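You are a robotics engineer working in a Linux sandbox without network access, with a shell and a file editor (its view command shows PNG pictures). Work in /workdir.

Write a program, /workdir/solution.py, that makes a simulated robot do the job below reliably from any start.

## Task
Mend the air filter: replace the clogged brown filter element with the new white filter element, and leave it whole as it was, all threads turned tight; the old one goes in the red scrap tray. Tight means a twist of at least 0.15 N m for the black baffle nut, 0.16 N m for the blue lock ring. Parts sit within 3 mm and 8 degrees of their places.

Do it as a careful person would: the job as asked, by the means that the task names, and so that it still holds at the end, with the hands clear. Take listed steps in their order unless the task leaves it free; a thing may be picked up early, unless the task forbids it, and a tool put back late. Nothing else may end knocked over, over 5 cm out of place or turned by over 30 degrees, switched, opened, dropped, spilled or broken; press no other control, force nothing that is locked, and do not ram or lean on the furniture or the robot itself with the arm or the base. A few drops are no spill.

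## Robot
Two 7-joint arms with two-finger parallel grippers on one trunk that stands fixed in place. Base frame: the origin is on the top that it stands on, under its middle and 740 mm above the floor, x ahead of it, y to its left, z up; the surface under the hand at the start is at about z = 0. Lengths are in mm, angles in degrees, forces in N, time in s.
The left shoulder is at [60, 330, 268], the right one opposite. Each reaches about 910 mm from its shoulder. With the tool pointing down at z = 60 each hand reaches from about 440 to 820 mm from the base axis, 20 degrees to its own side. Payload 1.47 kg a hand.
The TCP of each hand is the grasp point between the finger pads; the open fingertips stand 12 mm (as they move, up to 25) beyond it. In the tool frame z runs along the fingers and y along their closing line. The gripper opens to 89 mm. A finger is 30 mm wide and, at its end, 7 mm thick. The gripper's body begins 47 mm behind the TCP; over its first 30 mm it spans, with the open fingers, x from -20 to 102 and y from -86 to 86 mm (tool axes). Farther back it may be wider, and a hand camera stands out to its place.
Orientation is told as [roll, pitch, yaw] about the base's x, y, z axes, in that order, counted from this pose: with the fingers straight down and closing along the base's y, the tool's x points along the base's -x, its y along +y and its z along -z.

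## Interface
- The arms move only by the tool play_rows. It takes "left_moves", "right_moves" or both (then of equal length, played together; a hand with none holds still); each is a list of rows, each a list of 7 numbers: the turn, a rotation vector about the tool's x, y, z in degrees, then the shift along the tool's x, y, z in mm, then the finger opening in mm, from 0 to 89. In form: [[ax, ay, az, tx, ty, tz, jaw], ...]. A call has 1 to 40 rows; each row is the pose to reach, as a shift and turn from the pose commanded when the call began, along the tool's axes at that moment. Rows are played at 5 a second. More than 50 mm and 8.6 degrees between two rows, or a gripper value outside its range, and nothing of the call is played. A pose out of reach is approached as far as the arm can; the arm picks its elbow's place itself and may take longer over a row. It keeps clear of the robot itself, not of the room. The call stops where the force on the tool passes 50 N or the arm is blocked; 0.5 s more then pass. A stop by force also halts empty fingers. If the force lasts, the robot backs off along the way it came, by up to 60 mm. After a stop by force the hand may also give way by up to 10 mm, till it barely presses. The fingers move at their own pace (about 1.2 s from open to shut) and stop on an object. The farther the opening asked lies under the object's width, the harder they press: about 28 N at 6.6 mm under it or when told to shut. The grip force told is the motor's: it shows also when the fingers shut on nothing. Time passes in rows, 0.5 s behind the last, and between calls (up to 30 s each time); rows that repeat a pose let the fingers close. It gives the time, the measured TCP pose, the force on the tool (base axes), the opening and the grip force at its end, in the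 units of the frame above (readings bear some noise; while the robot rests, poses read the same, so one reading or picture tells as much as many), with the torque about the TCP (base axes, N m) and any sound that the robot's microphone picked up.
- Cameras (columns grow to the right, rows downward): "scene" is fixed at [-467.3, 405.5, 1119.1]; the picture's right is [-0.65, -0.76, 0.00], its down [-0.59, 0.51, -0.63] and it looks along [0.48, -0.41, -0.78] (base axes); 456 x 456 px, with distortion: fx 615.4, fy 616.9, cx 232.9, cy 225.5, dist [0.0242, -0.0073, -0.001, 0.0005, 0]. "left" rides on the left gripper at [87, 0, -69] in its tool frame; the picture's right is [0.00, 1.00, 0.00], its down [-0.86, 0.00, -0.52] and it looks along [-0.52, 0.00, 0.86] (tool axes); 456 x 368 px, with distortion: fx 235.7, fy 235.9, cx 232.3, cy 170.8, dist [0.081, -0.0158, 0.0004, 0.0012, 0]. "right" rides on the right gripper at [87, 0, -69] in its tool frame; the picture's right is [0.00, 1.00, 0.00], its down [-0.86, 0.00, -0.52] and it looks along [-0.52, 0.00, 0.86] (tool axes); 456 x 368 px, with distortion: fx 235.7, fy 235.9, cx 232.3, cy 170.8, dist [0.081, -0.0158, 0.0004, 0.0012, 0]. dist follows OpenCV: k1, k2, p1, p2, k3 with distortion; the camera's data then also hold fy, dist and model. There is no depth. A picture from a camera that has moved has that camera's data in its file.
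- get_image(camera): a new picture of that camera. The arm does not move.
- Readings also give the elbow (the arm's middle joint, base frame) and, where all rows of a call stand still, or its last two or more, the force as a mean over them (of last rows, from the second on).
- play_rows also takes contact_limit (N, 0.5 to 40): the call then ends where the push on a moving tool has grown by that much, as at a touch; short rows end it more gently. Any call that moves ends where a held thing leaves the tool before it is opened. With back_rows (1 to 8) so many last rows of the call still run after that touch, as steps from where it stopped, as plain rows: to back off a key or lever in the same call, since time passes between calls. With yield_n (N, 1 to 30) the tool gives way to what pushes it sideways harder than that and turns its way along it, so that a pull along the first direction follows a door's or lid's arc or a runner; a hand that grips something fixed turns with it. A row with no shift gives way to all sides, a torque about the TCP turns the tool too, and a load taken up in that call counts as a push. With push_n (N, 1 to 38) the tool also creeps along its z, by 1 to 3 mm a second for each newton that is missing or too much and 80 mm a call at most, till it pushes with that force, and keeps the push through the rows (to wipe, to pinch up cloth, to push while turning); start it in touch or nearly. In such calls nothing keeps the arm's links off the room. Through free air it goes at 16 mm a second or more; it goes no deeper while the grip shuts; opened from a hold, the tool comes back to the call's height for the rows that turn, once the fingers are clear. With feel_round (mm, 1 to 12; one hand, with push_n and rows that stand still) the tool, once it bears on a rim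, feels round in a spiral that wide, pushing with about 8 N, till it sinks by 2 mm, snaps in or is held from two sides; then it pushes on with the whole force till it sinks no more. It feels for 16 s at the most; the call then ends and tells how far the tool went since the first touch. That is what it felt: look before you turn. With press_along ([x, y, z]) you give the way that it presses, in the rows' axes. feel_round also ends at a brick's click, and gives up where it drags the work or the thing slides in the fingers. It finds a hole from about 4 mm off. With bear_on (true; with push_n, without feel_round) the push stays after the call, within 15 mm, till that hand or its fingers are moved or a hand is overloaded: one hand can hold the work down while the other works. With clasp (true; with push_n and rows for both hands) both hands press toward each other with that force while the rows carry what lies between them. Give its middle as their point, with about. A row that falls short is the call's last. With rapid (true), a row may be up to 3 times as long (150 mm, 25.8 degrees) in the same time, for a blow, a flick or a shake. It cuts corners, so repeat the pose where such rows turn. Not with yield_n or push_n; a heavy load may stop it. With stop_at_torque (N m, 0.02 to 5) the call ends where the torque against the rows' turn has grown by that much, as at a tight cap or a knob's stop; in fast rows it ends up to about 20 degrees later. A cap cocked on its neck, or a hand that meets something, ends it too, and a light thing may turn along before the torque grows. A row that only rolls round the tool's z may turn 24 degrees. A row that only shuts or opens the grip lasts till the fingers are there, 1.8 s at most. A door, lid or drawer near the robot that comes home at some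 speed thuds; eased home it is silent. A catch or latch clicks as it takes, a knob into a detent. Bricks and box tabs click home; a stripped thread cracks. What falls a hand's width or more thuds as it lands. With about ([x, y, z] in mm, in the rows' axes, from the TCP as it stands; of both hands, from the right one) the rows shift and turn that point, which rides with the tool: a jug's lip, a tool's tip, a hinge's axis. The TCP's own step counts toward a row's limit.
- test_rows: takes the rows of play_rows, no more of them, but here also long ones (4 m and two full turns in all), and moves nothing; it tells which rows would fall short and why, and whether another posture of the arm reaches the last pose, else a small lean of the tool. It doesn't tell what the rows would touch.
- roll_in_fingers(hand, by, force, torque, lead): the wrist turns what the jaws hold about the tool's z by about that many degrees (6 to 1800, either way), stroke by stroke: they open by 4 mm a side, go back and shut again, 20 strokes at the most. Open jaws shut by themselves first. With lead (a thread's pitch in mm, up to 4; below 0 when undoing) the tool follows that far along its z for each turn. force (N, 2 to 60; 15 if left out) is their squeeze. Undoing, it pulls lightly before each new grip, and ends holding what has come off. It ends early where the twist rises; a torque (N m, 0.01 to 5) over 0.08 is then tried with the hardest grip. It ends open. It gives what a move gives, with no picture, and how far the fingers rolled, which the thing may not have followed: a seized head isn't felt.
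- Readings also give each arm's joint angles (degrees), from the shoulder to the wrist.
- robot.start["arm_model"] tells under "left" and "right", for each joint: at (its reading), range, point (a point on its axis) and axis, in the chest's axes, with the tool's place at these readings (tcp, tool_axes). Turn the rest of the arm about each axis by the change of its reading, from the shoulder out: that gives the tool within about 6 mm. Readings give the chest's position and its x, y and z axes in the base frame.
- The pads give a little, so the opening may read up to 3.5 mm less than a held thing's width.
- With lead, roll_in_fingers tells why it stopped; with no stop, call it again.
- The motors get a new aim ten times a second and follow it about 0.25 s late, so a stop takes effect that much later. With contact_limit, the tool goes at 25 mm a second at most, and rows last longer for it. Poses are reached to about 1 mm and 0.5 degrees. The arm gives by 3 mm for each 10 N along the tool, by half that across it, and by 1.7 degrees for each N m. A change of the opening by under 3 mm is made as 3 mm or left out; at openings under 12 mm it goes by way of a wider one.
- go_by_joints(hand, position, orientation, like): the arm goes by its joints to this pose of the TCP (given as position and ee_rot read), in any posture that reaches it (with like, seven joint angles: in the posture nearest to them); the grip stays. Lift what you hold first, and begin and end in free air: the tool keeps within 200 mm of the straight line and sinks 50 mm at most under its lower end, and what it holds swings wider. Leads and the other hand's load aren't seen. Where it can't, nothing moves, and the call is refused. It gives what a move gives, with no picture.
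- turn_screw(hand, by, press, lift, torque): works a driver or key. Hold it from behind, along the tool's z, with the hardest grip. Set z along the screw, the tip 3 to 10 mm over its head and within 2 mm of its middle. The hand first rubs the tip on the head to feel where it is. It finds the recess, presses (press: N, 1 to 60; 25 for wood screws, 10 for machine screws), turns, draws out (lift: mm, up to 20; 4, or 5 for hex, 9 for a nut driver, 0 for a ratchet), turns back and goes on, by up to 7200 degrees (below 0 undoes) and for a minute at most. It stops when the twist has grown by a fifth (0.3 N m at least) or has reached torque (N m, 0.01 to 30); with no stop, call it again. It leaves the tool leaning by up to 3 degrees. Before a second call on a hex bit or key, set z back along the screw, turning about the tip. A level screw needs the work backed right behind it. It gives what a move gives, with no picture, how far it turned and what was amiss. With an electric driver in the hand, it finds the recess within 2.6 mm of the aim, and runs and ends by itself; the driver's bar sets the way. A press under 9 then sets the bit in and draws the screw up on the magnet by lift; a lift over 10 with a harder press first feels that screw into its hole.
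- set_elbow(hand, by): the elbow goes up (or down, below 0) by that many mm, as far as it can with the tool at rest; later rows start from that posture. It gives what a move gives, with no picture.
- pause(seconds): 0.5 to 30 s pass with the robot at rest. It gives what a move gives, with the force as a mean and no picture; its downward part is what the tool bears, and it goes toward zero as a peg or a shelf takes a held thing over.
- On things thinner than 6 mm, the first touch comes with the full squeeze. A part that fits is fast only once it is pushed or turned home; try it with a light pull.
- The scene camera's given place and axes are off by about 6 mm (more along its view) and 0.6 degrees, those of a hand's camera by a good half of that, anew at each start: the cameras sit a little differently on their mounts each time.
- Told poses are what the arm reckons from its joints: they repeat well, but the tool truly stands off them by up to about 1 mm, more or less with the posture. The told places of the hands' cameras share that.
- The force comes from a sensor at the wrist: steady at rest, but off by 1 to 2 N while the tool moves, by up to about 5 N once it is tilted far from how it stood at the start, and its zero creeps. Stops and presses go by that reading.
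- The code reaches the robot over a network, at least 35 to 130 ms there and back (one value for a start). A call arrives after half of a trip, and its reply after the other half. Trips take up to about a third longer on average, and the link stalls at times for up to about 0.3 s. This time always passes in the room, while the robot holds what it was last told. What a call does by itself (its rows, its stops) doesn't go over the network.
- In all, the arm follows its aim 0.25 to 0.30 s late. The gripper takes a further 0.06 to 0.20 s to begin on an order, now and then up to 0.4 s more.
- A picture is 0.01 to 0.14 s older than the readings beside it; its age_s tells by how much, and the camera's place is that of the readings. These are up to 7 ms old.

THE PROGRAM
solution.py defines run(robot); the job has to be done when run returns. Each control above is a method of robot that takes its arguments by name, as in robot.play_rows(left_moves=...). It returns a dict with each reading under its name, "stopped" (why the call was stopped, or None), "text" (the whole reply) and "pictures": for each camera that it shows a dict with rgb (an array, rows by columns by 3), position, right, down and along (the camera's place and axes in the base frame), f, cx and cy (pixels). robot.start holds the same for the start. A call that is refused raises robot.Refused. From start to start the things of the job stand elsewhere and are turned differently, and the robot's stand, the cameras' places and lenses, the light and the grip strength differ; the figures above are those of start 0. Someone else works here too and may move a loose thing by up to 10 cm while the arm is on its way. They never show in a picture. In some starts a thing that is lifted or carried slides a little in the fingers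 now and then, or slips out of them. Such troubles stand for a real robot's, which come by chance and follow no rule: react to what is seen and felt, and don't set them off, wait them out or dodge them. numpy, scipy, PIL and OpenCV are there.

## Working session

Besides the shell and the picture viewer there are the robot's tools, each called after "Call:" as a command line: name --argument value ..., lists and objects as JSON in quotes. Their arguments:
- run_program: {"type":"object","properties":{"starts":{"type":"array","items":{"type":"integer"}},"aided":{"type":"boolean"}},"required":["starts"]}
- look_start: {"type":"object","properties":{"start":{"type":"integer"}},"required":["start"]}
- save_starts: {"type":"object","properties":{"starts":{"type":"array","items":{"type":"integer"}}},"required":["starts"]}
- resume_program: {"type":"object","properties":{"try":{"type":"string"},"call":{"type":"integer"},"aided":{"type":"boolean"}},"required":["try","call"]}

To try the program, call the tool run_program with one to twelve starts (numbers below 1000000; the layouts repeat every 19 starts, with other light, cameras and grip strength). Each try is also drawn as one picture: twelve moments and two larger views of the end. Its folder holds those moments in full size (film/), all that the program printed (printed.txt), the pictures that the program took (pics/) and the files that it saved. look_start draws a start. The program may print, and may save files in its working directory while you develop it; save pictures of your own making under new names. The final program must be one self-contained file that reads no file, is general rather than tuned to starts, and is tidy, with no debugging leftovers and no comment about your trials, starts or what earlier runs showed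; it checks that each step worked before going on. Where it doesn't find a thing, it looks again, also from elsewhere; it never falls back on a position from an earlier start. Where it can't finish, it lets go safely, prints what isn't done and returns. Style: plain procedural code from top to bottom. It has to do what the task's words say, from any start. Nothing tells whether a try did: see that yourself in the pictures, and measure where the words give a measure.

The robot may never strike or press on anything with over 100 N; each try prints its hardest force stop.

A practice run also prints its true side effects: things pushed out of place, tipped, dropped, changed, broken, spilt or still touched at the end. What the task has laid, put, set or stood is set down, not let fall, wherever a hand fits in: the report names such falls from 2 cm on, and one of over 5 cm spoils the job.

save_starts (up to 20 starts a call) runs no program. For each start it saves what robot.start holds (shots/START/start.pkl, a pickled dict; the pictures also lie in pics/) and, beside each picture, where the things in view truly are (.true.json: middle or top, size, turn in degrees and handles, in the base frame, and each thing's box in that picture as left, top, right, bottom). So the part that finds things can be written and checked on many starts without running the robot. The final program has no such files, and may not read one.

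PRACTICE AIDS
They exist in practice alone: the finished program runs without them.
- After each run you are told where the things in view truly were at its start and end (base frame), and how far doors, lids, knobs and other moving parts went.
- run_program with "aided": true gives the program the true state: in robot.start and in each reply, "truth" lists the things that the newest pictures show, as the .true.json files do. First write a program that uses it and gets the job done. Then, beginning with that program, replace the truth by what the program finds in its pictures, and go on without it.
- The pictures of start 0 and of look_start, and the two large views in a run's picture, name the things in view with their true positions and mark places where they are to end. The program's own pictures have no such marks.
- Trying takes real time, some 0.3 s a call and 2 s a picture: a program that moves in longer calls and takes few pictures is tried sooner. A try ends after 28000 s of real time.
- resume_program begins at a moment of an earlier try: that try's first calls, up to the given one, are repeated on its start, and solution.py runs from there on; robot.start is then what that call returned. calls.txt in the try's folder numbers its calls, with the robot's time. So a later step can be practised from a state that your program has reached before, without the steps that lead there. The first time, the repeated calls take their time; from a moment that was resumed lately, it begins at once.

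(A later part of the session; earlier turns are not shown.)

```bash
cd /workdir && cat mk.sh && wc -l dev/main.py dev/shim.py && sed -n 1,420p dev/main.py
```

```text
#!/bin/sh
cd /workdir; cat dev/main.py dev/shim.py > solution.py; python3 -m py_compile solution.py; python3 -m pyflakes dev/main.py 2>/dev/null
  982 dev/main.py
   65 dev/shim.py
 1047 total
"""Replaces the element of the air filter, with the left arm and its hand camera.

Lengths are in mm, angles in degrees, forces in N and torques in N m.
A pose is (x, y, z, yaw, pitch) of the left TCP. A part's foot is the middle of its lower end.
"""
from types import SimpleNamespace as Record

import cv2
import numpy as np
from scipy.optimize import least_squares
from scipy.spatial.transform import Rotation

UP = np.array([0.0, 0.0, 1.0])
FINGERS_DOWN = np.diag([-1.0, 1.0, -1.0])
ANY = 9.0

# The robot's own fixed bodies, as upright cylinders (x, y, radius, top).
ROBOT_BODIES = [(0, 0, 55, 900), (50, 0, 37, 145), (60, 330, 66, 900), (60, -330, 66, 400)]
RIGHT_ARM_AWAY = [-150, 15, 45, 110, 0, 50, 90]
WORK_YAW = 225
TURNING_PLACES = [(240, 0), (240, 100), (320, 150), (210, -90)]
SURVEY_POSES = [(300, -130, 380, 0, 30), (330, 130, 380, 0, 30), (300, 110, 330, 0, 0)]
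FURTHER_POSES = [(230, -200, 350, 0, 10), (260, -60, 330, 60, 10), (380, 160, 340, 90, 0), (240, -120, 340, 225, 0)]
MAP_CELL = 4
MAP_POINTS = np.dstack([*np.mgrid[-100:700:MAP_CELL, -600:600:MAP_CELL], np.zeros((200, 300))])


def guard_section(hang):
    """Section of the bowl guard with the lock ring, which hangs that far below the guard's foot."""
    return [(25.5, -hang), (29, -hang), (29, 16.3 - hang), (22.5, 16.3 - hang), (22.5, 58), (20.25, 58),
            (20.25, 0), (25.5, 0)]


# section: outline (radius, height); patch: (radius, height) of a circle that has the part's tone;
# tone: limits of brightness, warmth and greenness against the table; grip: TCP above the foot;
# width: opening that reads when it is held; seat: foot height in the filter; entry: highest foot
# height at which it can touch the filter on the way there.
ELEMENT_SECTION = [(7, 0), (12.25, 0), (12.25, 36), (7, 36)]
GUARD = Record(name="bowl guard with the lock ring", section=None, radius=29, height=58, patch=(26, 12),
               tone=((-ANY, -ANY, -0.3), (-0.05, -0.2, 0.1)), grip=51, width=44.5, seat=61, entry=146)
BOWL = Record(name="filter bowl", radius=21, height=86, patch=(2, 84),
              section=[(0, 0), (21.4, 0), (21.4, 6.6), (18.6, 6.6), (18.6, 63.5), (17.2, 68.2), (13.4, 72), (8.7, 74.3),
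                       (4.9, 75.3), (4.9, 83.3), (3.2, 85.8), (0, 85.8)],
              tone=((-ANY, 0.25, 0.02), (ANY, ANY, 0.6)), grip=63, width=38.2, seat=52, entry=103)
NUT = Record(name="baffle nut", section=[(3, 0), (15, 0), (15, 12), (0, 14.5), (0, 10), (3, 10)], radius=15,
             height=14.5, patch=(8, 13), tone=((-ANY, -0.2, -0.15), (-0.33, 0.18, 0.12)), grip=27.5, width=29.6,
             seat=94.2, entry=99)
OLD = Record(name="clogged element", section=ELEMENT_SECTION, radius=12.4, height=36, patch=(9.7, 36),
             tone=((-ANY, 0.14, -0.16), (-0.08, 0.9, 0.1)), grip=44, width=24.6, seat=52, entry=99)
NEW = Record(name="new element", section=ELEMENT_SECTION, radius=12.4, height=36, patch=(9.7, 36),
             tone=((0.1, -0.16, -0.1), (ANY, 0.16, 0.1)), grip=44, width=24.6, seat=52, entry=99)
TRAY_TONE = ((-ANY, 0.42, -ANY), (ANY, ANY, -0.22))
TRAY_SIZE, TRAY_RIM, TRAY_FLOOR = (100, 130), 35, 4

# How the hand works a thread: its pitch, the TCP's distance from the axis and height when the
# thread is tight, and the yaws between which it strokes.
RING_THREAD = Record(name="lock ring", pitch=30, offset=7.6, height=80.4, yaws=(-10, 70), lead=2.0, turns=2.0,
                     width=57.6, torque=0.3)
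NUT_THREAD = Record(name="baffle nut", pitch=0, offset=0.0, height=115.5, yaws=(170, 262), lead=1.0, turns=6.2,
                    width=29.6, torque=0.25)

for _p, _t, _n in ((GUARD, RING_THREAD, 'guard'), (BOWL, None, 'bowl'), (NUT, NUT_THREAD, 'nut'), (OLD, None, 'element'), (NEW, None, 'element')):
    _p.thread, _p.section_name = _t, _n

job = Record()


class Trouble(Exception):
    """A step did not work."""


class NoWay(Trouble):
    """The arm cannot get to a pose."""


# ------------------------------------------------------------------------------------------------ geometry

def unit(vectors):
    return vectors / (np.linalg.norm(vectors, axis=-1, keepdims=True) + 1e-9)


def direction(azimuth):
    angle = np.radians(azimuth)
    return np.stack([np.cos(angle), np.sin(angle), 0 * angle], -1)


def circle(radius, count=12):
    return radius * direction(np.arange(count) * 360 / count)


def square_grid(reach, step):
    steps = np.arange(-reach, reach + step / 2, step)
    return np.array([(x, y, 0) for x in steps for y in steps], float)


def at(place, height):
    return np.array([place[0], place[1], height], float)


def apart(a, b):
    return np.linalg.norm(np.asarray(a)[..., :2] - np.asarray(b)[..., :2], axis=-1)


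def tool_axes(yaw, pitch=0.0, roll=0.0):
    angles = np.stack(np.broadcast_arrays(roll, pitch, yaw), -1)
    return Rotation.from_euler("xyz", angles, degrees=True).as_matrix() @ FINGERS_DOWN


def pose_of(position, yaw, pitch=0.0):
    return np.array([*position, yaw, pitch], float)


def raised(pose, by):
    return pose + [0, 0, by, 0, 0]


def line(start, end, step=35.0, turn=7.5):
    """Poses from after start up to end, no more than a step and a turn apart."""
    change = end - start
    count = int(np.ceil(max(np.linalg.norm(change[:3]) / step, np.linalg.norm(change[3:]) / turn, 1)))
    return start + change * np.arange(1, count + 1)[:, None] / count


# ------------------------------------------------------------------------------------------------ moving

def read_pose(hand="left"):
    roll, pitch, yaw = job.reply[hand + "_ee_rot"]
    return np.array(job.reply[hand + "_position"], float), tool_axes(yaw, pitch, roll)


def read_force():
    return np.array(job.reply["left_contact_force"], float)


def track(gain):
    """Draws the reckoning of the commanded pose, on which all rows build, towards the measured pose."""
    position, axes = read_pose()
    turn = Rotation.from_matrix(job.axes.T @ axes).as_rotvec()
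    job.position = job.position + gain * (position - job.position)
    job.axes = job.axes @ Rotation.from_rotvec(gain * turn).as_matrix()


def adopt_measured_pose():
    job.position, job.axes = read_pose()
    _, pitch, yaw = job.reply["left_ee_rot"]
    job.pose = pose_of(job.position, job.pose[3] + (yaw - job.pose[3] + 180) % 360 - 180, pitch)


def make_rows(way, position, axes, jaw):
    turns = Rotation.from_matrix(axes.T @ tool_axes(way[:, 3], way[:, 4])).as_rotvec(degrees=True)
    return np.column_stack([turns, (way[:, :3] - position) @ axes, np.full(len(way), jaw)]).tolist()


def take_reply(reply, pose):
    """Notes where a move has ended, and checks that a held part is still there. Returns why it stopped."""
    job.reply = reply
    stopped = reply["stopped"] or ("out of reach" if "out of reach" in reply["text"] else None)
    if stopped:
        adopt_measured_pose()
    else:
        job.pose, job.position, job.axes = pose, pose[:3], tool_axes(*pose[3:])
    if job.held and (reply["left_gripper_width"] < job.held.part.width - 4 or reply["left_grasp_force"] < 3):
        part, job.held = job.held.part, None
        job.last_known[part.name] = job.position
        raise Trouble(f"the {part.name} slipped out of the fingers")
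    return stopped


def follow(way, **limits):
    """Plays the poses. Returns True if one of the given limits ended the way early."""
    for first in range(0, len(way), 40):
        poses = way[first:first + 40]
        rows = make_rows(poses, job.position, job.axes, job.jaw)
        stopped = take_reply(job.robot.play_rows(left_moves=rows, **limits), poses[-1])
        if stopped and (not limits or stopped == "out of reach"):
            raise Trouble(f"the arm was stopped ({stopped})")
        if stopped:
            return True
    return False


def move(pose, step=35.0):
    """Goes straight to the pose through free air."""
    follow(line(job.pose, pose, step))
    track(1.0 if np.linalg.norm(read_pose()[0] - job.position) > 1.3 else 0.3)


def feel(pose, step, limit):
    """Goes straight towards the pose. Returns True if it touched something on the way."""
    return follow(line(job.pose, pose, step), contact_limit=limit)


def set_jaw(opening):
    job.jaw = float(opening)
    follow(job.pose[None])


def squeeze(width):
    """Shuts the fingers on a thing of that width. Returns whether they found it."""
    set_jaw(width - 7.5)
    return abs(job.reply["left_gripper_width"] - width) < 2.5 and job.reply["left_grasp_force"] > 8


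def arm_chain(hand, joints):
    """The places of an arm's joints, and the position and axes of its tool, at these joint angles."""
    model = job.robot.start["arm_model"][hand]
    turns = unit(np.array(model["axis"])) * (joints - np.array(model["at"]))[:, None]
    axes, shift, places = np.eye(3), np.array(job.robot.start["chest position"], float), []
    for point, turn in zip(np.array(model["point"]), Rotation.from_rotvec(turns, degrees=True).as_matrix()):
        places.append(axes @ point + shift)
        shift, axes = shift + axes @ (point - turn @ point), axes @ turn
    return places, axes @ model["tcp"] + shift, axes @ np.array(model["tool_axes"]).T


def posture(pose, like=None):
    """Joint angles of the left arm for the pose, or None. The elbow stands high, or else as in the posture
    given, and never further out than the shoulder, for there is a wall at that side."""
    low, high = np.array(job.robot.start["arm_model"]["left"]["range"]).T
    wanted = tool_axes(*pose[3:])

    def errors(joints):
        places, position, axes = arm_chain("left", joints)
        elbow = places[3] - places[1]
        sideways = np.cross(unit(at(places[4] - places[1], 0)), elbow)[2]
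        liking = [joints[0] / 80, sideways / 30] if like is None else (joints - like) / 20
        beyond = np.maximum(np.maximum(low + 4 - joints, joints - high + 4), 0)
        return np.concatenate([position - pose[:3], 200 * (axes - wanted).ravel(), beyond,
                               [max(elbow[1] + 5, 0) / 8], liking])

    fit = least_squares(errors, [30, -10, 20, 120, 0, 60, pose[3] - 125] if like is None else like, max_nfev=40)
    return fit.x if np.abs(fit.fun[:20]).max() < 3 else None


def hops(start, start_joints, end, end_joints, depth=4):
    """Poses and postures up to the end, so close that going by joints keeps the tool near the straight line."""
    joints = (start_joints + end_joints) / 2
    first, middle, last = (np.append(position, 100 * axes[:, 2]) for _, position, axes in
                           (arm_chain("left", angles) for angles in (start_joints, joints, end_joints)))
    if depth == 0 or np.linalg.norm(middle - (first + last) / 2) < 9:
        return [(end, end_joints)]
    pose = (start + end) / 2
    joints = posture(pose, joints)
    if joints is None:
        raise NoWay(f"{np.round(pose)} is out of reach")
    return hops(start, start_joints, pose, joints, depth - 1) + hops(pose, joints, end, end_joints, depth - 1)


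def swing_to(goal):
    """Goes to the pose by joints. Rows would leave the elbow's place to the arm, which does not see the room."""
    goal_joints = posture(goal)
    if goal_joints is None:
        raise NoWay(f"{np.round(goal)} is out of reach")
    for pose, joints in hops(job.pose, np.array(job.reply["left_joint angles"], float), goal, goal_joints):
        try:
            reply = job.robot.go_by_joints(hand="left", position=pose[:3].tolist(), like=joints.tolist(),
                                           orientation=[0.0, float(pose[4]), float((pose[3] + 180) % 360 - 180)])
        except job.robot.Refused as refusal:
            raise NoWay(f"the arm cannot go to {np.round(pose)} ({refusal})")
        stopped = take_reply(reply, pose)
        if stopped:
            raise Trouble(f"the arm was stopped ({stopped})")


def put_right_arm_away():
    """Swings the right arm out to its own side, where it neither hides nor hinders anything."""
    position, axes = read_pose("right")
    _, pitch, yaw = job.reply["right_ee_rot"]
    way = line(pose_of(position, yaw, pitch), pose_of((330, -560, 450), yaw, pitch))
    job.robot.play_rows(right_moves=make_rows(way, position, axes, 89.0))
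    _, position, axes = arm_chain("right", RIGHT_ARM_AWAY)
    orientation = Rotation.from_matrix(axes @ FINGERS_DOWN).as_euler("xyz", degrees=True)
    job.reply = job.robot.go_by_joints(hand="right", position=position.tolist(), orientation=orientation.tolist(),
                                       like=RIGHT_ARM_AWAY)
    if np.linalg.norm(read_pose("right")[0] - position) > 40:
        raise Trouble("the right arm did not get out of the way")


# ------------------------------------------------------------------------------------------------ keeping clear

def on_filter(part):
    place = job.places.get(part.name)
    return place is not None and job.axis is not None and apart(place, job.axis) < 8


def filter_top():
    return max([99] + [part.seat + part.height for part in (GUARD, BOWL, NUT) if on_filter(part)])


def obstacles(without=None):
    """The known things as upright cylinders (x, y, radius, top)."""
    things = list(ROBOT_BODIES)
    if job.axis is not None and not (without and on_filter(without)):
        things += [(*job.axis[:2], 30, 70), (*job.axis[:2], 22, filter_top()), (*job.axis[:2], 58, 48)]
    if job.tray is not None and without is not OLD:
        things.append((*job.tray[:2], 76, TRAY_RIM))
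    for part in (GUARD, BOWL, NUT, OLD, NEW):
        place = job.places.get(part.name)
        if place is not None and part is not without and not on_filter(part):
            things.append((*place[:2], part.radius, place[2] + part.height))
    return np.array(things, float)


def clearance(poses, jaw, without=None):
    """For each pose, the least gap between the hand and the known things or the mapped clutter."""
    half = jaw / 2
    balls = np.array([(0, side * (half + out), z, radius) for side in (-1, 1)
                      for out, z, radius in ((3, 10, 15), (10, -15, 17), (22, -55, 22))]
                     + [(0, -18, -105, 38), (0, 18, -105, 38), (0, 0, -160, 48), (0, 0, -230, 55),
                        (55, 0, -100, 25), (88, 0, -80, 32)])
    centres = poses[:, None, :3] + balls[:, :3] @ tool_axes(poses[:, 3], poses[:, 4]).transpose(0, 2, 1)
    things = obstacles(without)
    gaps = np.maximum(apart(centres[:, :, None], things) - things[:, 2], centres[..., 2:] - things[:, 3]).min(2)
    clutter = room_at(centres) + 0.15 * centres[..., 2] + 1000 * (centres[..., 2] > 320)
    return (np.minimum(gaps, clutter) - balls[:, 3]).min(1)


def room_at(points):
    """Distance along the table to the nearest clutter that is none of the job's things."""
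    cells = np.round((points[..., :2] - MAP_POINTS[0, 0, :2]) / MAP_CELL).astype(int)
    cells = np.clip(cells, 0, np.array(job.room.shape) - 1)
    return job.room[cells[..., 0], cells[..., 1]]


def travel(goal):
    """Goes to the pose over the top of everything, by a place with room to turn where that is needed."""
    hanging = job.held.part.grip + 8 * (job.held.part is GUARD) + 4 if job.held else 30
    height = filter_top() + 12 + hanging
    start, end = (raised(pose, max(height - pose[2], 0)) for pose in (job.pose, goal))
    routes = [[end]] + [[pose_of(at(place, start[2]), *start[3:]), pose_of(at(place, end[2]), *end[3:]), end]
                        for place in TURNING_PLACES]

    def effort(route):
        way = np.vstack([line(a, b) for a, b in zip([start] + route, route)])
        return len(way) + np.maximum(20 - clearance(way, job.jaw), 0).sum()

    routes.sort(key=effort)
    if start[2] > job.pose[2] + 1:
        move(start, 20)
    for route in routes:
        try:
            for corner in route:
                swing_to(corner)
            break
        except NoWay:
            if route is routes[-1]:
                raise
    if end[2] > goal[2] + 1:
        move(goal, 20)


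def best_pose(poses, costs):
    """The index of the cheapest pose in reach. Poses like those that have just failed come last."""
    for failed in job.failed_poses:
        costs = costs + 30 * ((apart(poses, failed) < 30) & (abs(poses[:, 3:] - failed[3:]).max(1) < 20))
    for index in np.argsort(costs)[:40]:
        if posture(poses[index]) is not None and posture(raised(poses[index], 110)) is not None:
            job.failed_poses.append(poses[index])
            return index
    raise NoWay(f"the hand cannot get to {np.round(poses[costs.argmin(), :3])}")


# ------------------------------------------------------------------------------------------------ pictures

def look():
    """Takes a picture with the left hand's camera and prepares it."""
    picture = job.robot.get_image(camera="left")["pictures"]["left"]
    view = make_view(picture)
    view.position, view.tool = read_pose()
    return mount_view(view, job.mount)


def make_view(picture):
    rgb = cv2.GaussianBlur(picture["rgb"].astype(np.float32), (0, 0), 0.8)
    level = cv2.GaussianBlur(rgb, (0, 0), 4) + 25
    mix = np.float32([[1 / 3, 1.2, -0.6], [1 / 3, 0, 1.2], [1 / 3, -1.2, -0.6]])
    slopes = [cv2.Sobel(rgb, cv2.CV_32F, dx, 1 - dx) / 8 / level @ mix for dx in (1, 0)]
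    bare = bare_table(slopes, rgb)
    return Record(slopes=slopes, bare=bare, tones=tones_against(rgb, bare),
                  told_eye=np.array(picture["position"], float),
                  told_axes=np.column_stack([picture[key] for key in ("right", "down", "along")]),
                  matrix=np.array([[picture["f"], 0, picture["cx"]],
                                   [0, picture.get("fy", picture["f"]), picture["cy"]], [0, 0, 1]]),
                  dist=np.array(picture.get("dist", np.zeros(5)), float))


def bare_table(slopes, rgb):
    """Mask of the bare table: the largest smooth stretch that reaches into the picture's upper half."""
    slope = np.linalg.norm(cv2.GaussianBlur(np.dstack(slopes), (0, 0), 1.0), axis=2)
    smooth = (slope < max(0.011, 2.5 * np.median(slope))).astype(np.uint8)
    _, labels = cv2.connectedComponents(cv2.erode(smooth, cv2.getStructuringElement(cv2.MORPH_ELLIPSE, (9, 9))))
    upper = slice(len(labels) // 2)
    sizes = np.bincount(labels[upper].ravel(), weights=rgb[upper].min(2).ravel(), minlength=2)
    table = (labels == 1 + sizes[1:].argmax()).astype(np.uint8)
    return cv2.dilate(table, cv2.getStructuringElement(cv2.MORPH_ELLIPSE, (13, 13))).astype(np.float32)


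def tones_against(rgb, bare):
    """Brightness, warmth and greenness against the table nearby, which cancels light and colour cast."""
    weight = cv2.GaussianBlur(bare, (0, 0), 20)[..., None]
    usual = np.median(rgb[bare > 0] if bare.any() else rgb[:, 0], 0)
    table = (cv2.GaussianBlur(rgb * bare[..., None], (0, 0), 20) + 0.01 * usual) / (weight + 0.01)
    mix = np.float32([[1 / 3, 1, -0.5], [1 / 3, 0, 1], [1 / 3, -1, -0.5]])
    return np.log((rgb + 10) / (table + 10)) @ mix


def tone_mask(view, tone):
    return ((view.tones > tone[0]) & (view.tones < tone[1])).all(2).astype(np.float32)


def mount_view(view, mount):
    """Corrects the camera's told place by the shift and turn that it has on its mount."""
    view.eye = view.told_eye + view.told_axes @ mount[:3]
    view.axes = view.told_axes @ Rotation.from_rotvec(mount[3:], degrees=True).as_matrix()
    return view


def project(view, points):
    local = (points - view.eye) @ view.axes
    x, y = np.moveaxis(np.clip(local[..., :2] / np.maximum(local[..., 2:], 1), -1.3, 1.3), -1, 0)
    k1, k2, p1, p2, k3 = view.dist
```

```bash
cd /workdir && sed -n 420,900p dev/main.py
```

```text
    k1, k2, p1, p2, k3 = view.dist
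    r2 = x * x + y * y
    gain = 1 + r2 * (k1 + r2 * (k2 + r2 * k3))
    bent = np.stack([x * gain + 2 * p1 * x * y + p2 * (r2 + 2 * x * x),
                     y * gain + 2 * p2 * x * y + p1 * (r2 + 2 * y * y)], -1)
    return bent * np.diag(view.matrix)[:2] + view.matrix[:2, 2]


def back_project(view, pixels, height):
    flat = cv2.undistortPoints(np.reshape(pixels, (-1, 1, 2)).astype(float), view.matrix, view.dist)[:, 0]
    rays = np.column_stack([flat, np.ones(len(flat))]) @ view.axes.T
    points = view.eye + rays * ((height - view.eye[2]) / np.minimum(rays[:, 2:], -0.05))
    return points.reshape(np.shape(pixels)[:-1] + (3,))


def sample(image, pixels):
    flat = pixels.reshape(-1, pixels.shape[-2], 2).astype(np.float32)
    return cv2.remap(image, flat, None, cv2.INTER_LINEAR, borderValue=0).reshape(pixels.shape[:-1] + image.shape[2:])


# ------------------------------------------------------------------------------------------------ fitting outlines

def outline(section, foot, axis, eye):
    """Points and tangents of the edges that a round part shows to the eye."""
    eye = eye - foot + [0.01, 0.02, 0.03]
    side = unit(eye - axis * (eye @ axis))
    frame = np.array([side, np.cross(axis, side), axis])
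    eye = frame @ eye
    corners = np.array(section, float)
    runs = np.roll(corners, -1, 0) - corners
    normals = unit(runs)[:, ::-1] * [1, -1]
    points, tangents = [], []
    for (r, z), run, normal, before in zip(corners, runs, normals, np.roll(normals, 1, 0)):
        cos, sin, _ = circle(1, int(12 + 2.4 * r)).T
        facing = [n[0] * (eye[0] * cos - r) + n[1] * (eye[2] - z) > 0 for n in (normal, before)]
        rim = (facing[0] | facing[1] if normal @ before < 0.5 else facing[0] ^ facing[1]) & (r > 0)
        points.append(np.column_stack([r * cos, r * sin, z + 0 * cos])[rim])
        tangents.append(np.column_stack([-sin, cos, 0 * cos])[rim])
        cos = (r - normal[1] * (eye[2] - z) / max(normal[0], 1e-6)) / eye[0]
        if normal[0] > 0 and abs(cos) < 1:
            count = int(np.hypot(*run) / 2.5) + 1
            radii, heights = ([r, z] + run * (np.arange(count)[:, None] + 0.5) / count).T
            for sin in np.sqrt(1 - cos * cos) * np.array([-1, 1]):
                points.append(np.column_stack([radii * cos, radii * sin, heights]))
                tangents.append(np.tile(unit(np.array([run[0] * cos, run[0] * sin, run[1]])), (count, 1)))
    points, tangents = np.vstack(points), np.vstack(tangents)
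    solid = cv2.fillPoly(np.zeros((700, 200), np.uint8), [np.int32(np.round(corners * 5 + [0, 100]))], 1)
    solid = cv2.erode(solid, np.ones((3, 3), np.uint8))
    rays = points + unit(eye - points) * np.arange(1.0, 90.0)[:, None, None]
    hidden = sample(solid, np.dstack([np.hypot(rays[..., 0], rays[..., 1]) * 5, rays[..., 2] * 5 + 100])).any(0)
    return points[~hidden] @ frame + foot, tangents[~hidden] @ frame


def image_normals(view, points, tangents):
    step = unit(project(view, points + 0.3 * tangents) - project(view, points))
    return step[..., ::-1] * [1, -1]


def edge_strength(view, pixels, normals):
    """How much the picture changes across and along an expected edge."""
    slope_x, slope_y = (sample(slope, pixels) for slope in view.slopes)
    nx, ny = normals[..., :1], normals[..., 1:]
    return (np.linalg.norm(slope_x * nx + slope_y * ny, axis=-1), np.linalg.norm(slope_x * ny - slope_y * nx, axis=-1))


def edge_score(view, points, tangents, shifts=np.zeros((1, 3))):
    """For each shift of an outline, from 0 to 1, how well it lies on the picture's edges."""
    across, along = edge_strength(view, project(view, points + shifts[:, None]), image_normals(view, points, tangents))
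    clean = np.maximum(across - along, 0)
    return (clean / (clean + 0.025)).mean(1)


def match_edges(view, points, tangents, reach=2.0):
    """For each outline point the nearby edge of the picture: its pixel, its normal and a weight."""
    pixels, normals = project(view, points), image_normals(view, points, tangents)
    steps = np.arange(-reach, reach + 0.01, 0.25)
    across, along = edge_strength(view, pixels + steps[:, None, None] * normals, normals)
    best, top = across.argmax(0), across.max(0)
    crest = np.maximum(across - 0.8 * top, 0)
    offsets = steps @ crest / (crest.sum(0) + 1e-9)
    clean = np.maximum(top - along[best, np.arange(len(best))], 0)
    weights = clean / (clean + 0.03) * (best > 0) * (best < len(steps) - 1)
    return pixels + offsets[:, None] * normals, normals, weights


def edge_errors(view, points, match):
    pixels, normals, weights = match
    return ((project(view, points) - pixels) * normals).sum(1) * weights


def fit_outline(view, section, foot, axis, shifts, turns=()):
    """Fits a part to the picture. It may move along the shifts and turn about the turns (rotation vectors),
    each as long as is likely. Returns its foot, its axis and the edge score."""
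    shifts, turns = np.reshape(shifts, (-1, 3)), np.reshape(turns, (-1, 3))
    points, tangents = outline(section, foot, axis, view.eye)

    def placed(amounts):
        turn = Rotation.from_rotvec(amounts[len(shifts):] @ turns, degrees=True).as_matrix()
        return (points - foot) @ turn.T + foot + amounts[:len(shifts)] @ shifts, tangents @ turn.T, turn

    amounts = np.zeros(len(shifts) + len(turns))
    for reach in (3.0, 2.0, 1.75):
        match = match_edges(view, *placed(amounts)[:2], reach)
        amounts = least_squares(lambda a: np.append(edge_errors(view, placed(a)[0], match), 0.5 * a), amounts,
                                loss="soft_l1", f_scale=0.4).x
    points, tangents, turn = placed(amounts)
    return foot + amounts[:len(shifts)] @ shifts, turn @ axis, edge_score(view, points, tangents)[0]


def best_shift(view, section, foot, axis, shifts):
    """The foot, shifted to where the outline lies best."""
    return foot + shifts[edge_score(view, *outline(section, foot, axis, view.eye), shifts).argmax()]


def section_of(part, height):
    """The part's section when its foot is that high: the lock ring hangs down as far as it can."""
    if part is not GUARD:
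        return part.section
    return guard_section(np.clip(height, 0, 4 if job.ring_loose and abs(height - GUARD.seat) < 4 else 8))


# ------------------------------------------------------------------------------------------------ finding things

def fit_standing(view, part, foot, reach):
    """The foot of the part if it stands within reach of the given one, and its edge score."""
    section = section_of(part, foot[2])
    foot = best_shift(view, section, foot, UP, square_grid(reach, 1))
    foot, _, score = fit_outline(view, section, foot, UP, 3 * np.eye(3)[:2])
    return (foot if score > 0.42 else None), score


def spot_part(view, part, floor, near=None, within=np.inf, apron=None):
    """The foot of the part where it stands upright at that height in the picture, or None.
    With an apron, there has to be bare table at that distance from it."""
    radius, height = part.patch
    rows, columns = view.bare.shape
    centres = back_project(view, np.dstack(np.meshgrid(np.arange(0, columns, 2), np.arange(0, rows, 2))), floor + height)
    mask = tone_mask(view, part.tone)
    inner, outer = (sample(mask, project(view, centres + circle(r)[:, None, None])).mean(0)
                    for r in (radius, 1.3 * radius + 9))
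    colour = cv2.GaussianBlur(inner - outer, (0, 0), 0.7)
    peaks = (colour > 0.2) & (colour >= cv2.dilate(colour, np.ones((7, 7), np.uint8)))
    if near is not None:
        peaks &= apart(centres, near) < within
    feet = centres[peaks][np.argsort(-colour[peaks])] - height * UP
    if apron:
        feet = [foot for foot in feet if sample(view.bare, project(view, at(foot, 0) + circle(apron, 24))).mean() > 0.25]
    return max([(None, 0)] + [fit_standing(view, part, foot, 7) for foot in feet[:6]], key=lambda fit: fit[1])[0]


def spot_tray(view):
    """The middle of the tray's floor, or None unless the picture shows its whole rim."""
    mask = cv2.morphologyEx(tone_mask(view, TRAY_TONE).astype(np.uint8), cv2.MORPH_CLOSE, np.ones((5, 5), np.uint8))
    for contour in cv2.findContours(mask, cv2.RETR_EXTERNAL, cv2.CHAIN_APPROX_NONE)[0]:
        middle, size, _ = cv2.minAreaRect(back_project(view, contour[:, 0], TRAY_RIM)[:, :2].astype(np.float32))
        excess = np.sort(size) - TRAY_SIZE
        inside = contour.min() > 1 and (contour.max(0) < np.array(mask.shape[::-1]) - 2).all()
        if inside and excess.min() > -10 and excess.max() < 28:
            return at(middle, TRAY_FLOOR)
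    return None


def map_clutter(views):
    """Maps the distance to whatever stands on the table besides the robot and the job's things."""
    free = np.any([sample(view.bare, project(view, MAP_POINTS)) > 0.5 for view in views], 0)
    known = [(job.axis, 105), (job.tray, 100), (job.places[NEW.name], 45)] + [(body, 120) for body in ROBOT_BODIES]
    for place, radius in known:
        free |= apart(MAP_POINTS, place) < radius
    free |= MAP_POINTS[..., 0] < 110
    free = cv2.morphologyEx(free.astype(np.uint8), cv2.MORPH_CLOSE, np.ones((3, 3), np.uint8))
    job.room = MAP_CELL * (cv2.distanceTransform(free, cv2.DIST_L2, 5) - cv2.distanceTransform(1 - free, cv2.DIST_L2, 5))


def survey():
    """Looks over the table from high up till it has found the filter, the new element and the tray."""
    views = []
    for pose in SURVEY_POSES + FURTHER_POSES:
        travel(np.array(pose, float))
        view = look()
        views.append(view)
        if job.axis is None:
            job.axis = spot_part(view, GUARD, GUARD.seat, apron=90)
        if job.places[NEW.name] is None:
            job.places[NEW.name] = spot_part(view, NEW, 0, apron=32)
        if job.tray is None:
            job.tray = spot_tray(view)
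        missing = [name for name, place in (("filter", job.axis), (NEW.name, job.places[NEW.name]), ("tray", job.tray))
                   if place is None]
        if not missing and len(views) >= len(SURVEY_POSES):
            map_clutter(views)
            set_filter_axis(job.axis)
            return
    raise Trouble("I cannot find the " + " or the ".join(missing))


def set_filter_axis(place):
    job.axis = at(place, 0)
    for part in (GUARD, BOWL, NUT, OLD):
        job.places[part.name] = at(place, part.seat)


def calibrate():
    """Looks at the filter from all round, and fits its axis together with the camera's error on its mount."""
    section, foot = guard_section(8), at(job.axis, GUARD.seat)
    views, matches = [], []
    for pose in ((0, 0, 200, 262, 0), (0, 0, 172, WORK_YAW, 0), (0, 0, 200, 180, 0), (40, 40, 230, 100, 0),
                 (40, 0, 185, 60, 30), (40, 0, 230, 0, 30)):
        travel(pose + pose_of(job.axis, 0))
        view = look()
        seen = best_shift(view, section, foot, UP, square_grid(16, 1))
        points, tangents = outline(section, seen, UP, view.eye)
        views.append(view)
        matches.append((points - seen, match_edges(view, points, tangents)))

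    def errors(guess):
        misses = [edge_errors(mount_view(view, guess[:6]), points + foot + [*guess[6:], 0], match)
                  for view, (points, match) in zip(views, matches)]
        return np.concatenate([guess[:3] / 8, guess[3:6] / 0.8, *misses])

    guess = np.zeros(8)
    for _ in range(3):
        guess = least_squares(errors, guess, loss="soft_l1", f_scale=0.4).x
        seen = foot + [*guess[6:], 0]
        outlines = [outline(section, seen, UP, mount_view(view, guess[:6]).eye) for view in views]
        matches = [(points - seen, match_edges(view, points, tangents, 1.75))
                   for view, (points, tangents) in zip(views, outlines)]
    if np.median([edge_score(view, *edges)[0] for view, edges in zip(views, outlines)]) < 0.5:
        raise Trouble("the close views of the filter do not agree")
    job.mount = guess[:6]
    set_filter_axis(seen)


def overlook(place, height):
    """A pose at that height above the place, turned so that the hand has room."""
    poses = np.array([pose_of(at(place, height), yaw) for yaw in range(0, 270, 15)])
    costs = np.maximum(25 - clearance(poses, job.jaw), 0) + 0.03 * abs(poses[:, 3] - job.pose[3])
    return poses[best_pose(poses, costs)]


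def search(spot, near, height):
    """Looks from above the place, and then from further off, till spot(view) finds its thing."""
    for pose in [None, None] + SURVEY_POSES + FURTHER_POSES:
        try:
            travel(overlook(near, height) if pose is None else np.array(pose, float))
        except NoWay:
            continue
        height += 50
        place = spot(look())
        if place is not None:
            return place
    return None


# ------------------------------------------------------------------------------------------------ taking parts

def holding_pose(foot, yaw):
    """The pose in which the held part stands upright with its foot there."""
    return pose_of(foot - tool_axes(yaw, job.held.pitch) @ job.held.foot, yaw, job.held.pitch)


def held_foot():
    position, axes = read_pose()
    return position + axes @ job.held.foot


def opening_for(part):
    return max(part.width + 20, 2 * part.radius + 10)


def grip_pose(part, foot):
    """The pose for taking the part there that leaves the hand enough room."""
    if on_filter(part):
        return pose_of(foot + part.grip * UP, WORK_YAW)
    poses = np.array([pose_of(foot + (part.grip - 12) * UP - 12 * tool_axes(yaw, pitch)[:, 2], yaw, pitch)
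                      for yaw in range(0, 270, 15) for pitch in ((0,) if part is NUT else (0, -15, -25))])
    gaps = np.min([clearance(raised(poses, up), opening_for(part), part) for up in (0, 30, 60)], 0)
    costs = np.maximum(18 - gaps, 0) + 0.02 * abs(poses[:, 3] - WORK_YAW) + 0.5 * abs(poses[:, 4])
    return poses[best_pose(poses, costs)]


def find_again(part):
    near = job.last_known[part.name]
    place = search(lambda view: spot_part(view, part, 0, near, 400, apron=part.radius + 20), near, 260)
    if place is None:
        raise Trouble(f"I cannot find the {part.name}")
    job.places[part.name] = place


def hover_over(part):
    """Brings the open hand over the part and sees that it is there. Returns the pose for the grip."""
    for _ in range(5):
        if job.places[part.name] is None:
            find_again(part)
        foot = job.last_known[part.name] = job.places[part.name]
        pose = grip_pose(part, foot)
        above = raised(pose, part.height + 42 - part.grip)
        set_jaw(opening_for(part))
        travel(above)
        if on_filter(part):
            return pose
        seen = job.places[part.name] = fit_standing(look(), part, foot, 16)[0]
        if seen is not None:
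            return pose + pose_of(seen - foot, 0)
    raise Trouble(f"the {part.name} does not stay where I see it")


def pick_up(part):
    pose = hover_over(part)
    foot, seated = job.places[part.name], on_filter(part)
    move(raised(pose, job.pose[2] - pose[2] - 5))
    if feel(pose, 5, 5) or not squeeze(part.width):
        set_jaw(opening_for(part))
        move(raised(job.pose, 60), 15)
        raise Trouble(f"the fingers did not get hold of the {part.name}")
    position, axes = read_pose()
    job.held = Record(part=part, foot=(foot - position) @ axes * [1, 0, 1], pitch=pose[4], bias=0.0)
    job.held.bias = seen_slide()
    job.places[part.name] = None
    job.failed_poses = []
    if seated:
        job.seats.setdefault(part.section_name, held_foot())
    if feel(raised(pose, (part.entry - foot[2] if seated else 10) + 5), 5, 10):
        follow(line(job.pose, pose, 5))
        let_go()
        if seated and part.thread:
            unscrew(part.thread, part.thread.turns, part.thread.turns + 1)
        raise Trouble(f"the {part.name} did not come off")


def seen_slide():
    """How far a picture shows the held part to be further out along the fingers than was thought."""
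    view, held = look(), job.held
    foot, axis = view.position + view.tool @ held.foot, view.tool @ tool_axes(0, held.pitch).T @ UP
    section = section_of(held.part, foot[2])
    _, across, along = view.tool.T
    seen = best_shift(view, section, foot, axis, np.arange(-12, 12.1, 0.5)[:, None] * along)
    seen, _, score = fit_outline(view, section, seen, axis, [0.5 * across, 3 * along])
    return (seen - foot) @ along - held.bias if score > 0.35 else 0.0


def check_grip():
    """Allows for it where the held part has slid between the fingers."""
    slide = seen_slide()
    if abs(slide) > 0.8:
        job.held.foot[2] += slide


# ------------------------------------------------------------------------------------------------ placing parts

def let_go():
    """Opens the fingers and draws them up off the part. Returns where its foot was."""
    part, foot = job.held.part, held_foot()
    job.held = None
    job.places[part.name] = job.last_known[part.name] = foot
    set_jaw(opening_for(part))
    move(raised(job.pose, part.height + 42 - part.grip), 10)
    return foot


def lower_onto(floor, yaw):
    """Lowers the held part till it stands on the floor point."""
    move(holding_pose(floor + 20 * UP, yaw), 15)
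    check_grip()
    touched = feel(holding_pose(floor - 10 * UP, yaw), 1.5, 3)
    if not touched or held_foot()[2] > floor[2] + 11:
        move(raised(job.pose, 30), 10)
        raise Trouble(f"the {job.held.part.name} did not come down where I expected")


def free_spot(part):
    """A pose for standing the held part on bare table near the filter, clear of the work still to come."""
    feet = np.array([(x, y, 0) for x in range(140, 480, 15) for y in range(-130, 330, 15)], float)
    things = obstacles()
    gaps = np.minimum((apart(feet[:, None], things) - things[:, 2]).min(1), room_at(feet)) - part.radius
    cost = 0.1 * apart(feet, job.axis) + 2 * np.maximum(45 - gaps, 0) + np.maximum(230 - apart(feet, (60, 330)), 0)
    for place, distance in ((job.axis, 150), (job.tray, 140), (job.places[NEW.name], 130)):
        if place is not None:
            cost += np.maximum(distance - apart(feet, place), 0) * part.height / 60
    poses = np.vstack([holding_pose(np.zeros(3), yaw) + np.pad(feet, ((0, 0), (0, 2))) for yaw in (WORK_YAW, 265, 180)])
    cost = np.tile(cost, 3) + 2 * np.maximum(25 - clearance(poses, opening_for(part)), 0) + 0.1 * abs(poses[:, 3] - WORK_YAW)
    best = best_pose(poses, cost)
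    return feet[best % len(feet)], poses[best, 3]


def set_aside(part):
    foot, yaw = free_spot(part)
    travel(holding_pose(foot + 100 * UP, yaw))
    lower_onto(foot, yaw)
    let_go()
    seen = job.places[part.name] = fit_standing(look(), part, foot, 10)[0]
    if seen is None:
        raise Trouble(f"the {part.name} does not stand where I put it")


def put_in_tray(part):
    job.tray = search(spot_tray, job.tray, 225)
    if job.tray is None:
        raise Trouble("I cannot find the tray")
    poses = np.array([holding_pose(job.tray, yaw) for yaw in range(0, 270, 15)])
    cost = np.maximum(25 - clearance(poses, opening_for(part), part), 0) + 0.02 * abs(poses[:, 3] - job.pose[3])
    job.failed_poses = []
    yaw = poses[best_pose(poses, cost), 3]
    travel(holding_pose(job.tray + 60 * UP, yaw))
    lower_onto(job.tray, yaw)
    let_go()
    look()


def seen_height(part):
    """The height of the part's foot on the filter's axis as a picture shows it, or None."""
    view, foot = look(), at(job.axis, part.seat)
    section = section_of(part, part.seat)
    foot = best_shift(view, section, foot, UP, np.arange(-8, 14, 0.5)[:, None] * UP)
    foot, _, score = fit_outline(view, section, foot, UP, np.diag([0.3, 0.5, 3]))
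    return foot[2] if score > 0.38 else None


def insert(part):
    """Lowers the held part into its seat. Each time it bears on a rim, the place of the touch and the
    sideways push tell more about where the way in lies."""
    seat = at(job.seats[part.section_name], part.seat)
    travel(holding_pose(at(seat, part.entry + 14), WORK_YAW))
    check_grip()
    offsets = square_grid(5, 0.25)
    belief = 1 / (1 + (offsets ** 2).sum(1) / 1.5) ** 2
    lets_in = apart(offsets[:, None], offsets) < 0.9
    near_home = 0
    for _ in range(14):
        aim = seat + offsets[(lets_in @ belief).argmax()]
        move(holding_pose(at(aim, held_foot()[2] - 1), WORK_YAW))
        rest = read_force()
        feel(holding_pose(aim - 8 * UP, WORK_YAW), 1.2, 3)
        push = (read_force() - rest) * [1, 1, 0]
        check_grip()
        foot = held_foot()
        near_home += foot[2] < part.seat + 4
        if foot[2] < part.seat + 1.3 or near_home == 3:
            let_go()
            seen_height(part)
            return
        towards = offsets - (at(foot, part.seat) - seat)
        belief = belief * (1.1 - np.exp(-(apart(towards, (0, 0)) / 0.9) ** 4))
        belief = belief * np.exp(min(np.linalg.norm(push), 2) * unit(towards) @ unit(push))
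        move(raised(job.pose, 6), 3)
    raise Trouble(f"the {part.name} does not go into its seat")


def transfer(part, deliver):
    """Takes the part from wherever it is and delivers it; tries again after a trouble."""
    job.failed_poses = []
    for attempt in range(1, 4):
        try:
            if not job.held:
                pick_up(part)
            deliver(part)
            return
        except Trouble as trouble:
            if attempt == 3:
                raise
            print(f"Trying again: {trouble}.")


# ------------------------------------------------------------------------------------------------ threads

def thread_pose(thread, yaw, undone):
    """The pose that grips a thread's part when that is undone by so many degrees."""
    height = thread.height + thread.lead * np.clip(undone / 360, 0, thread.turns)
    return pose_of(at(job.axis, height) + thread.offset * direction(yaw), yaw, thread.pitch)


def thread_arc(thread, yaws, undone, turn=7.5):
    count = int(np.ceil(abs(yaws[1] - yaws[0]) / turn)) + 1
    return np.array([thread_pose(thread, *pair) for pair in zip(np.linspace(*yaws, count), np.linspace(*undone, count))])[1:]


def reach_for_thread(thread, yaw, undone):
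    pose = thread_pose(thread, yaw, undone)
    travel(raised(pose, filter_top() + 45 - pose[2]))
    set_jaw(thread.width + 11)
    move(raised(job.pose, -5))
    if feel(pose, 5, 8):
```

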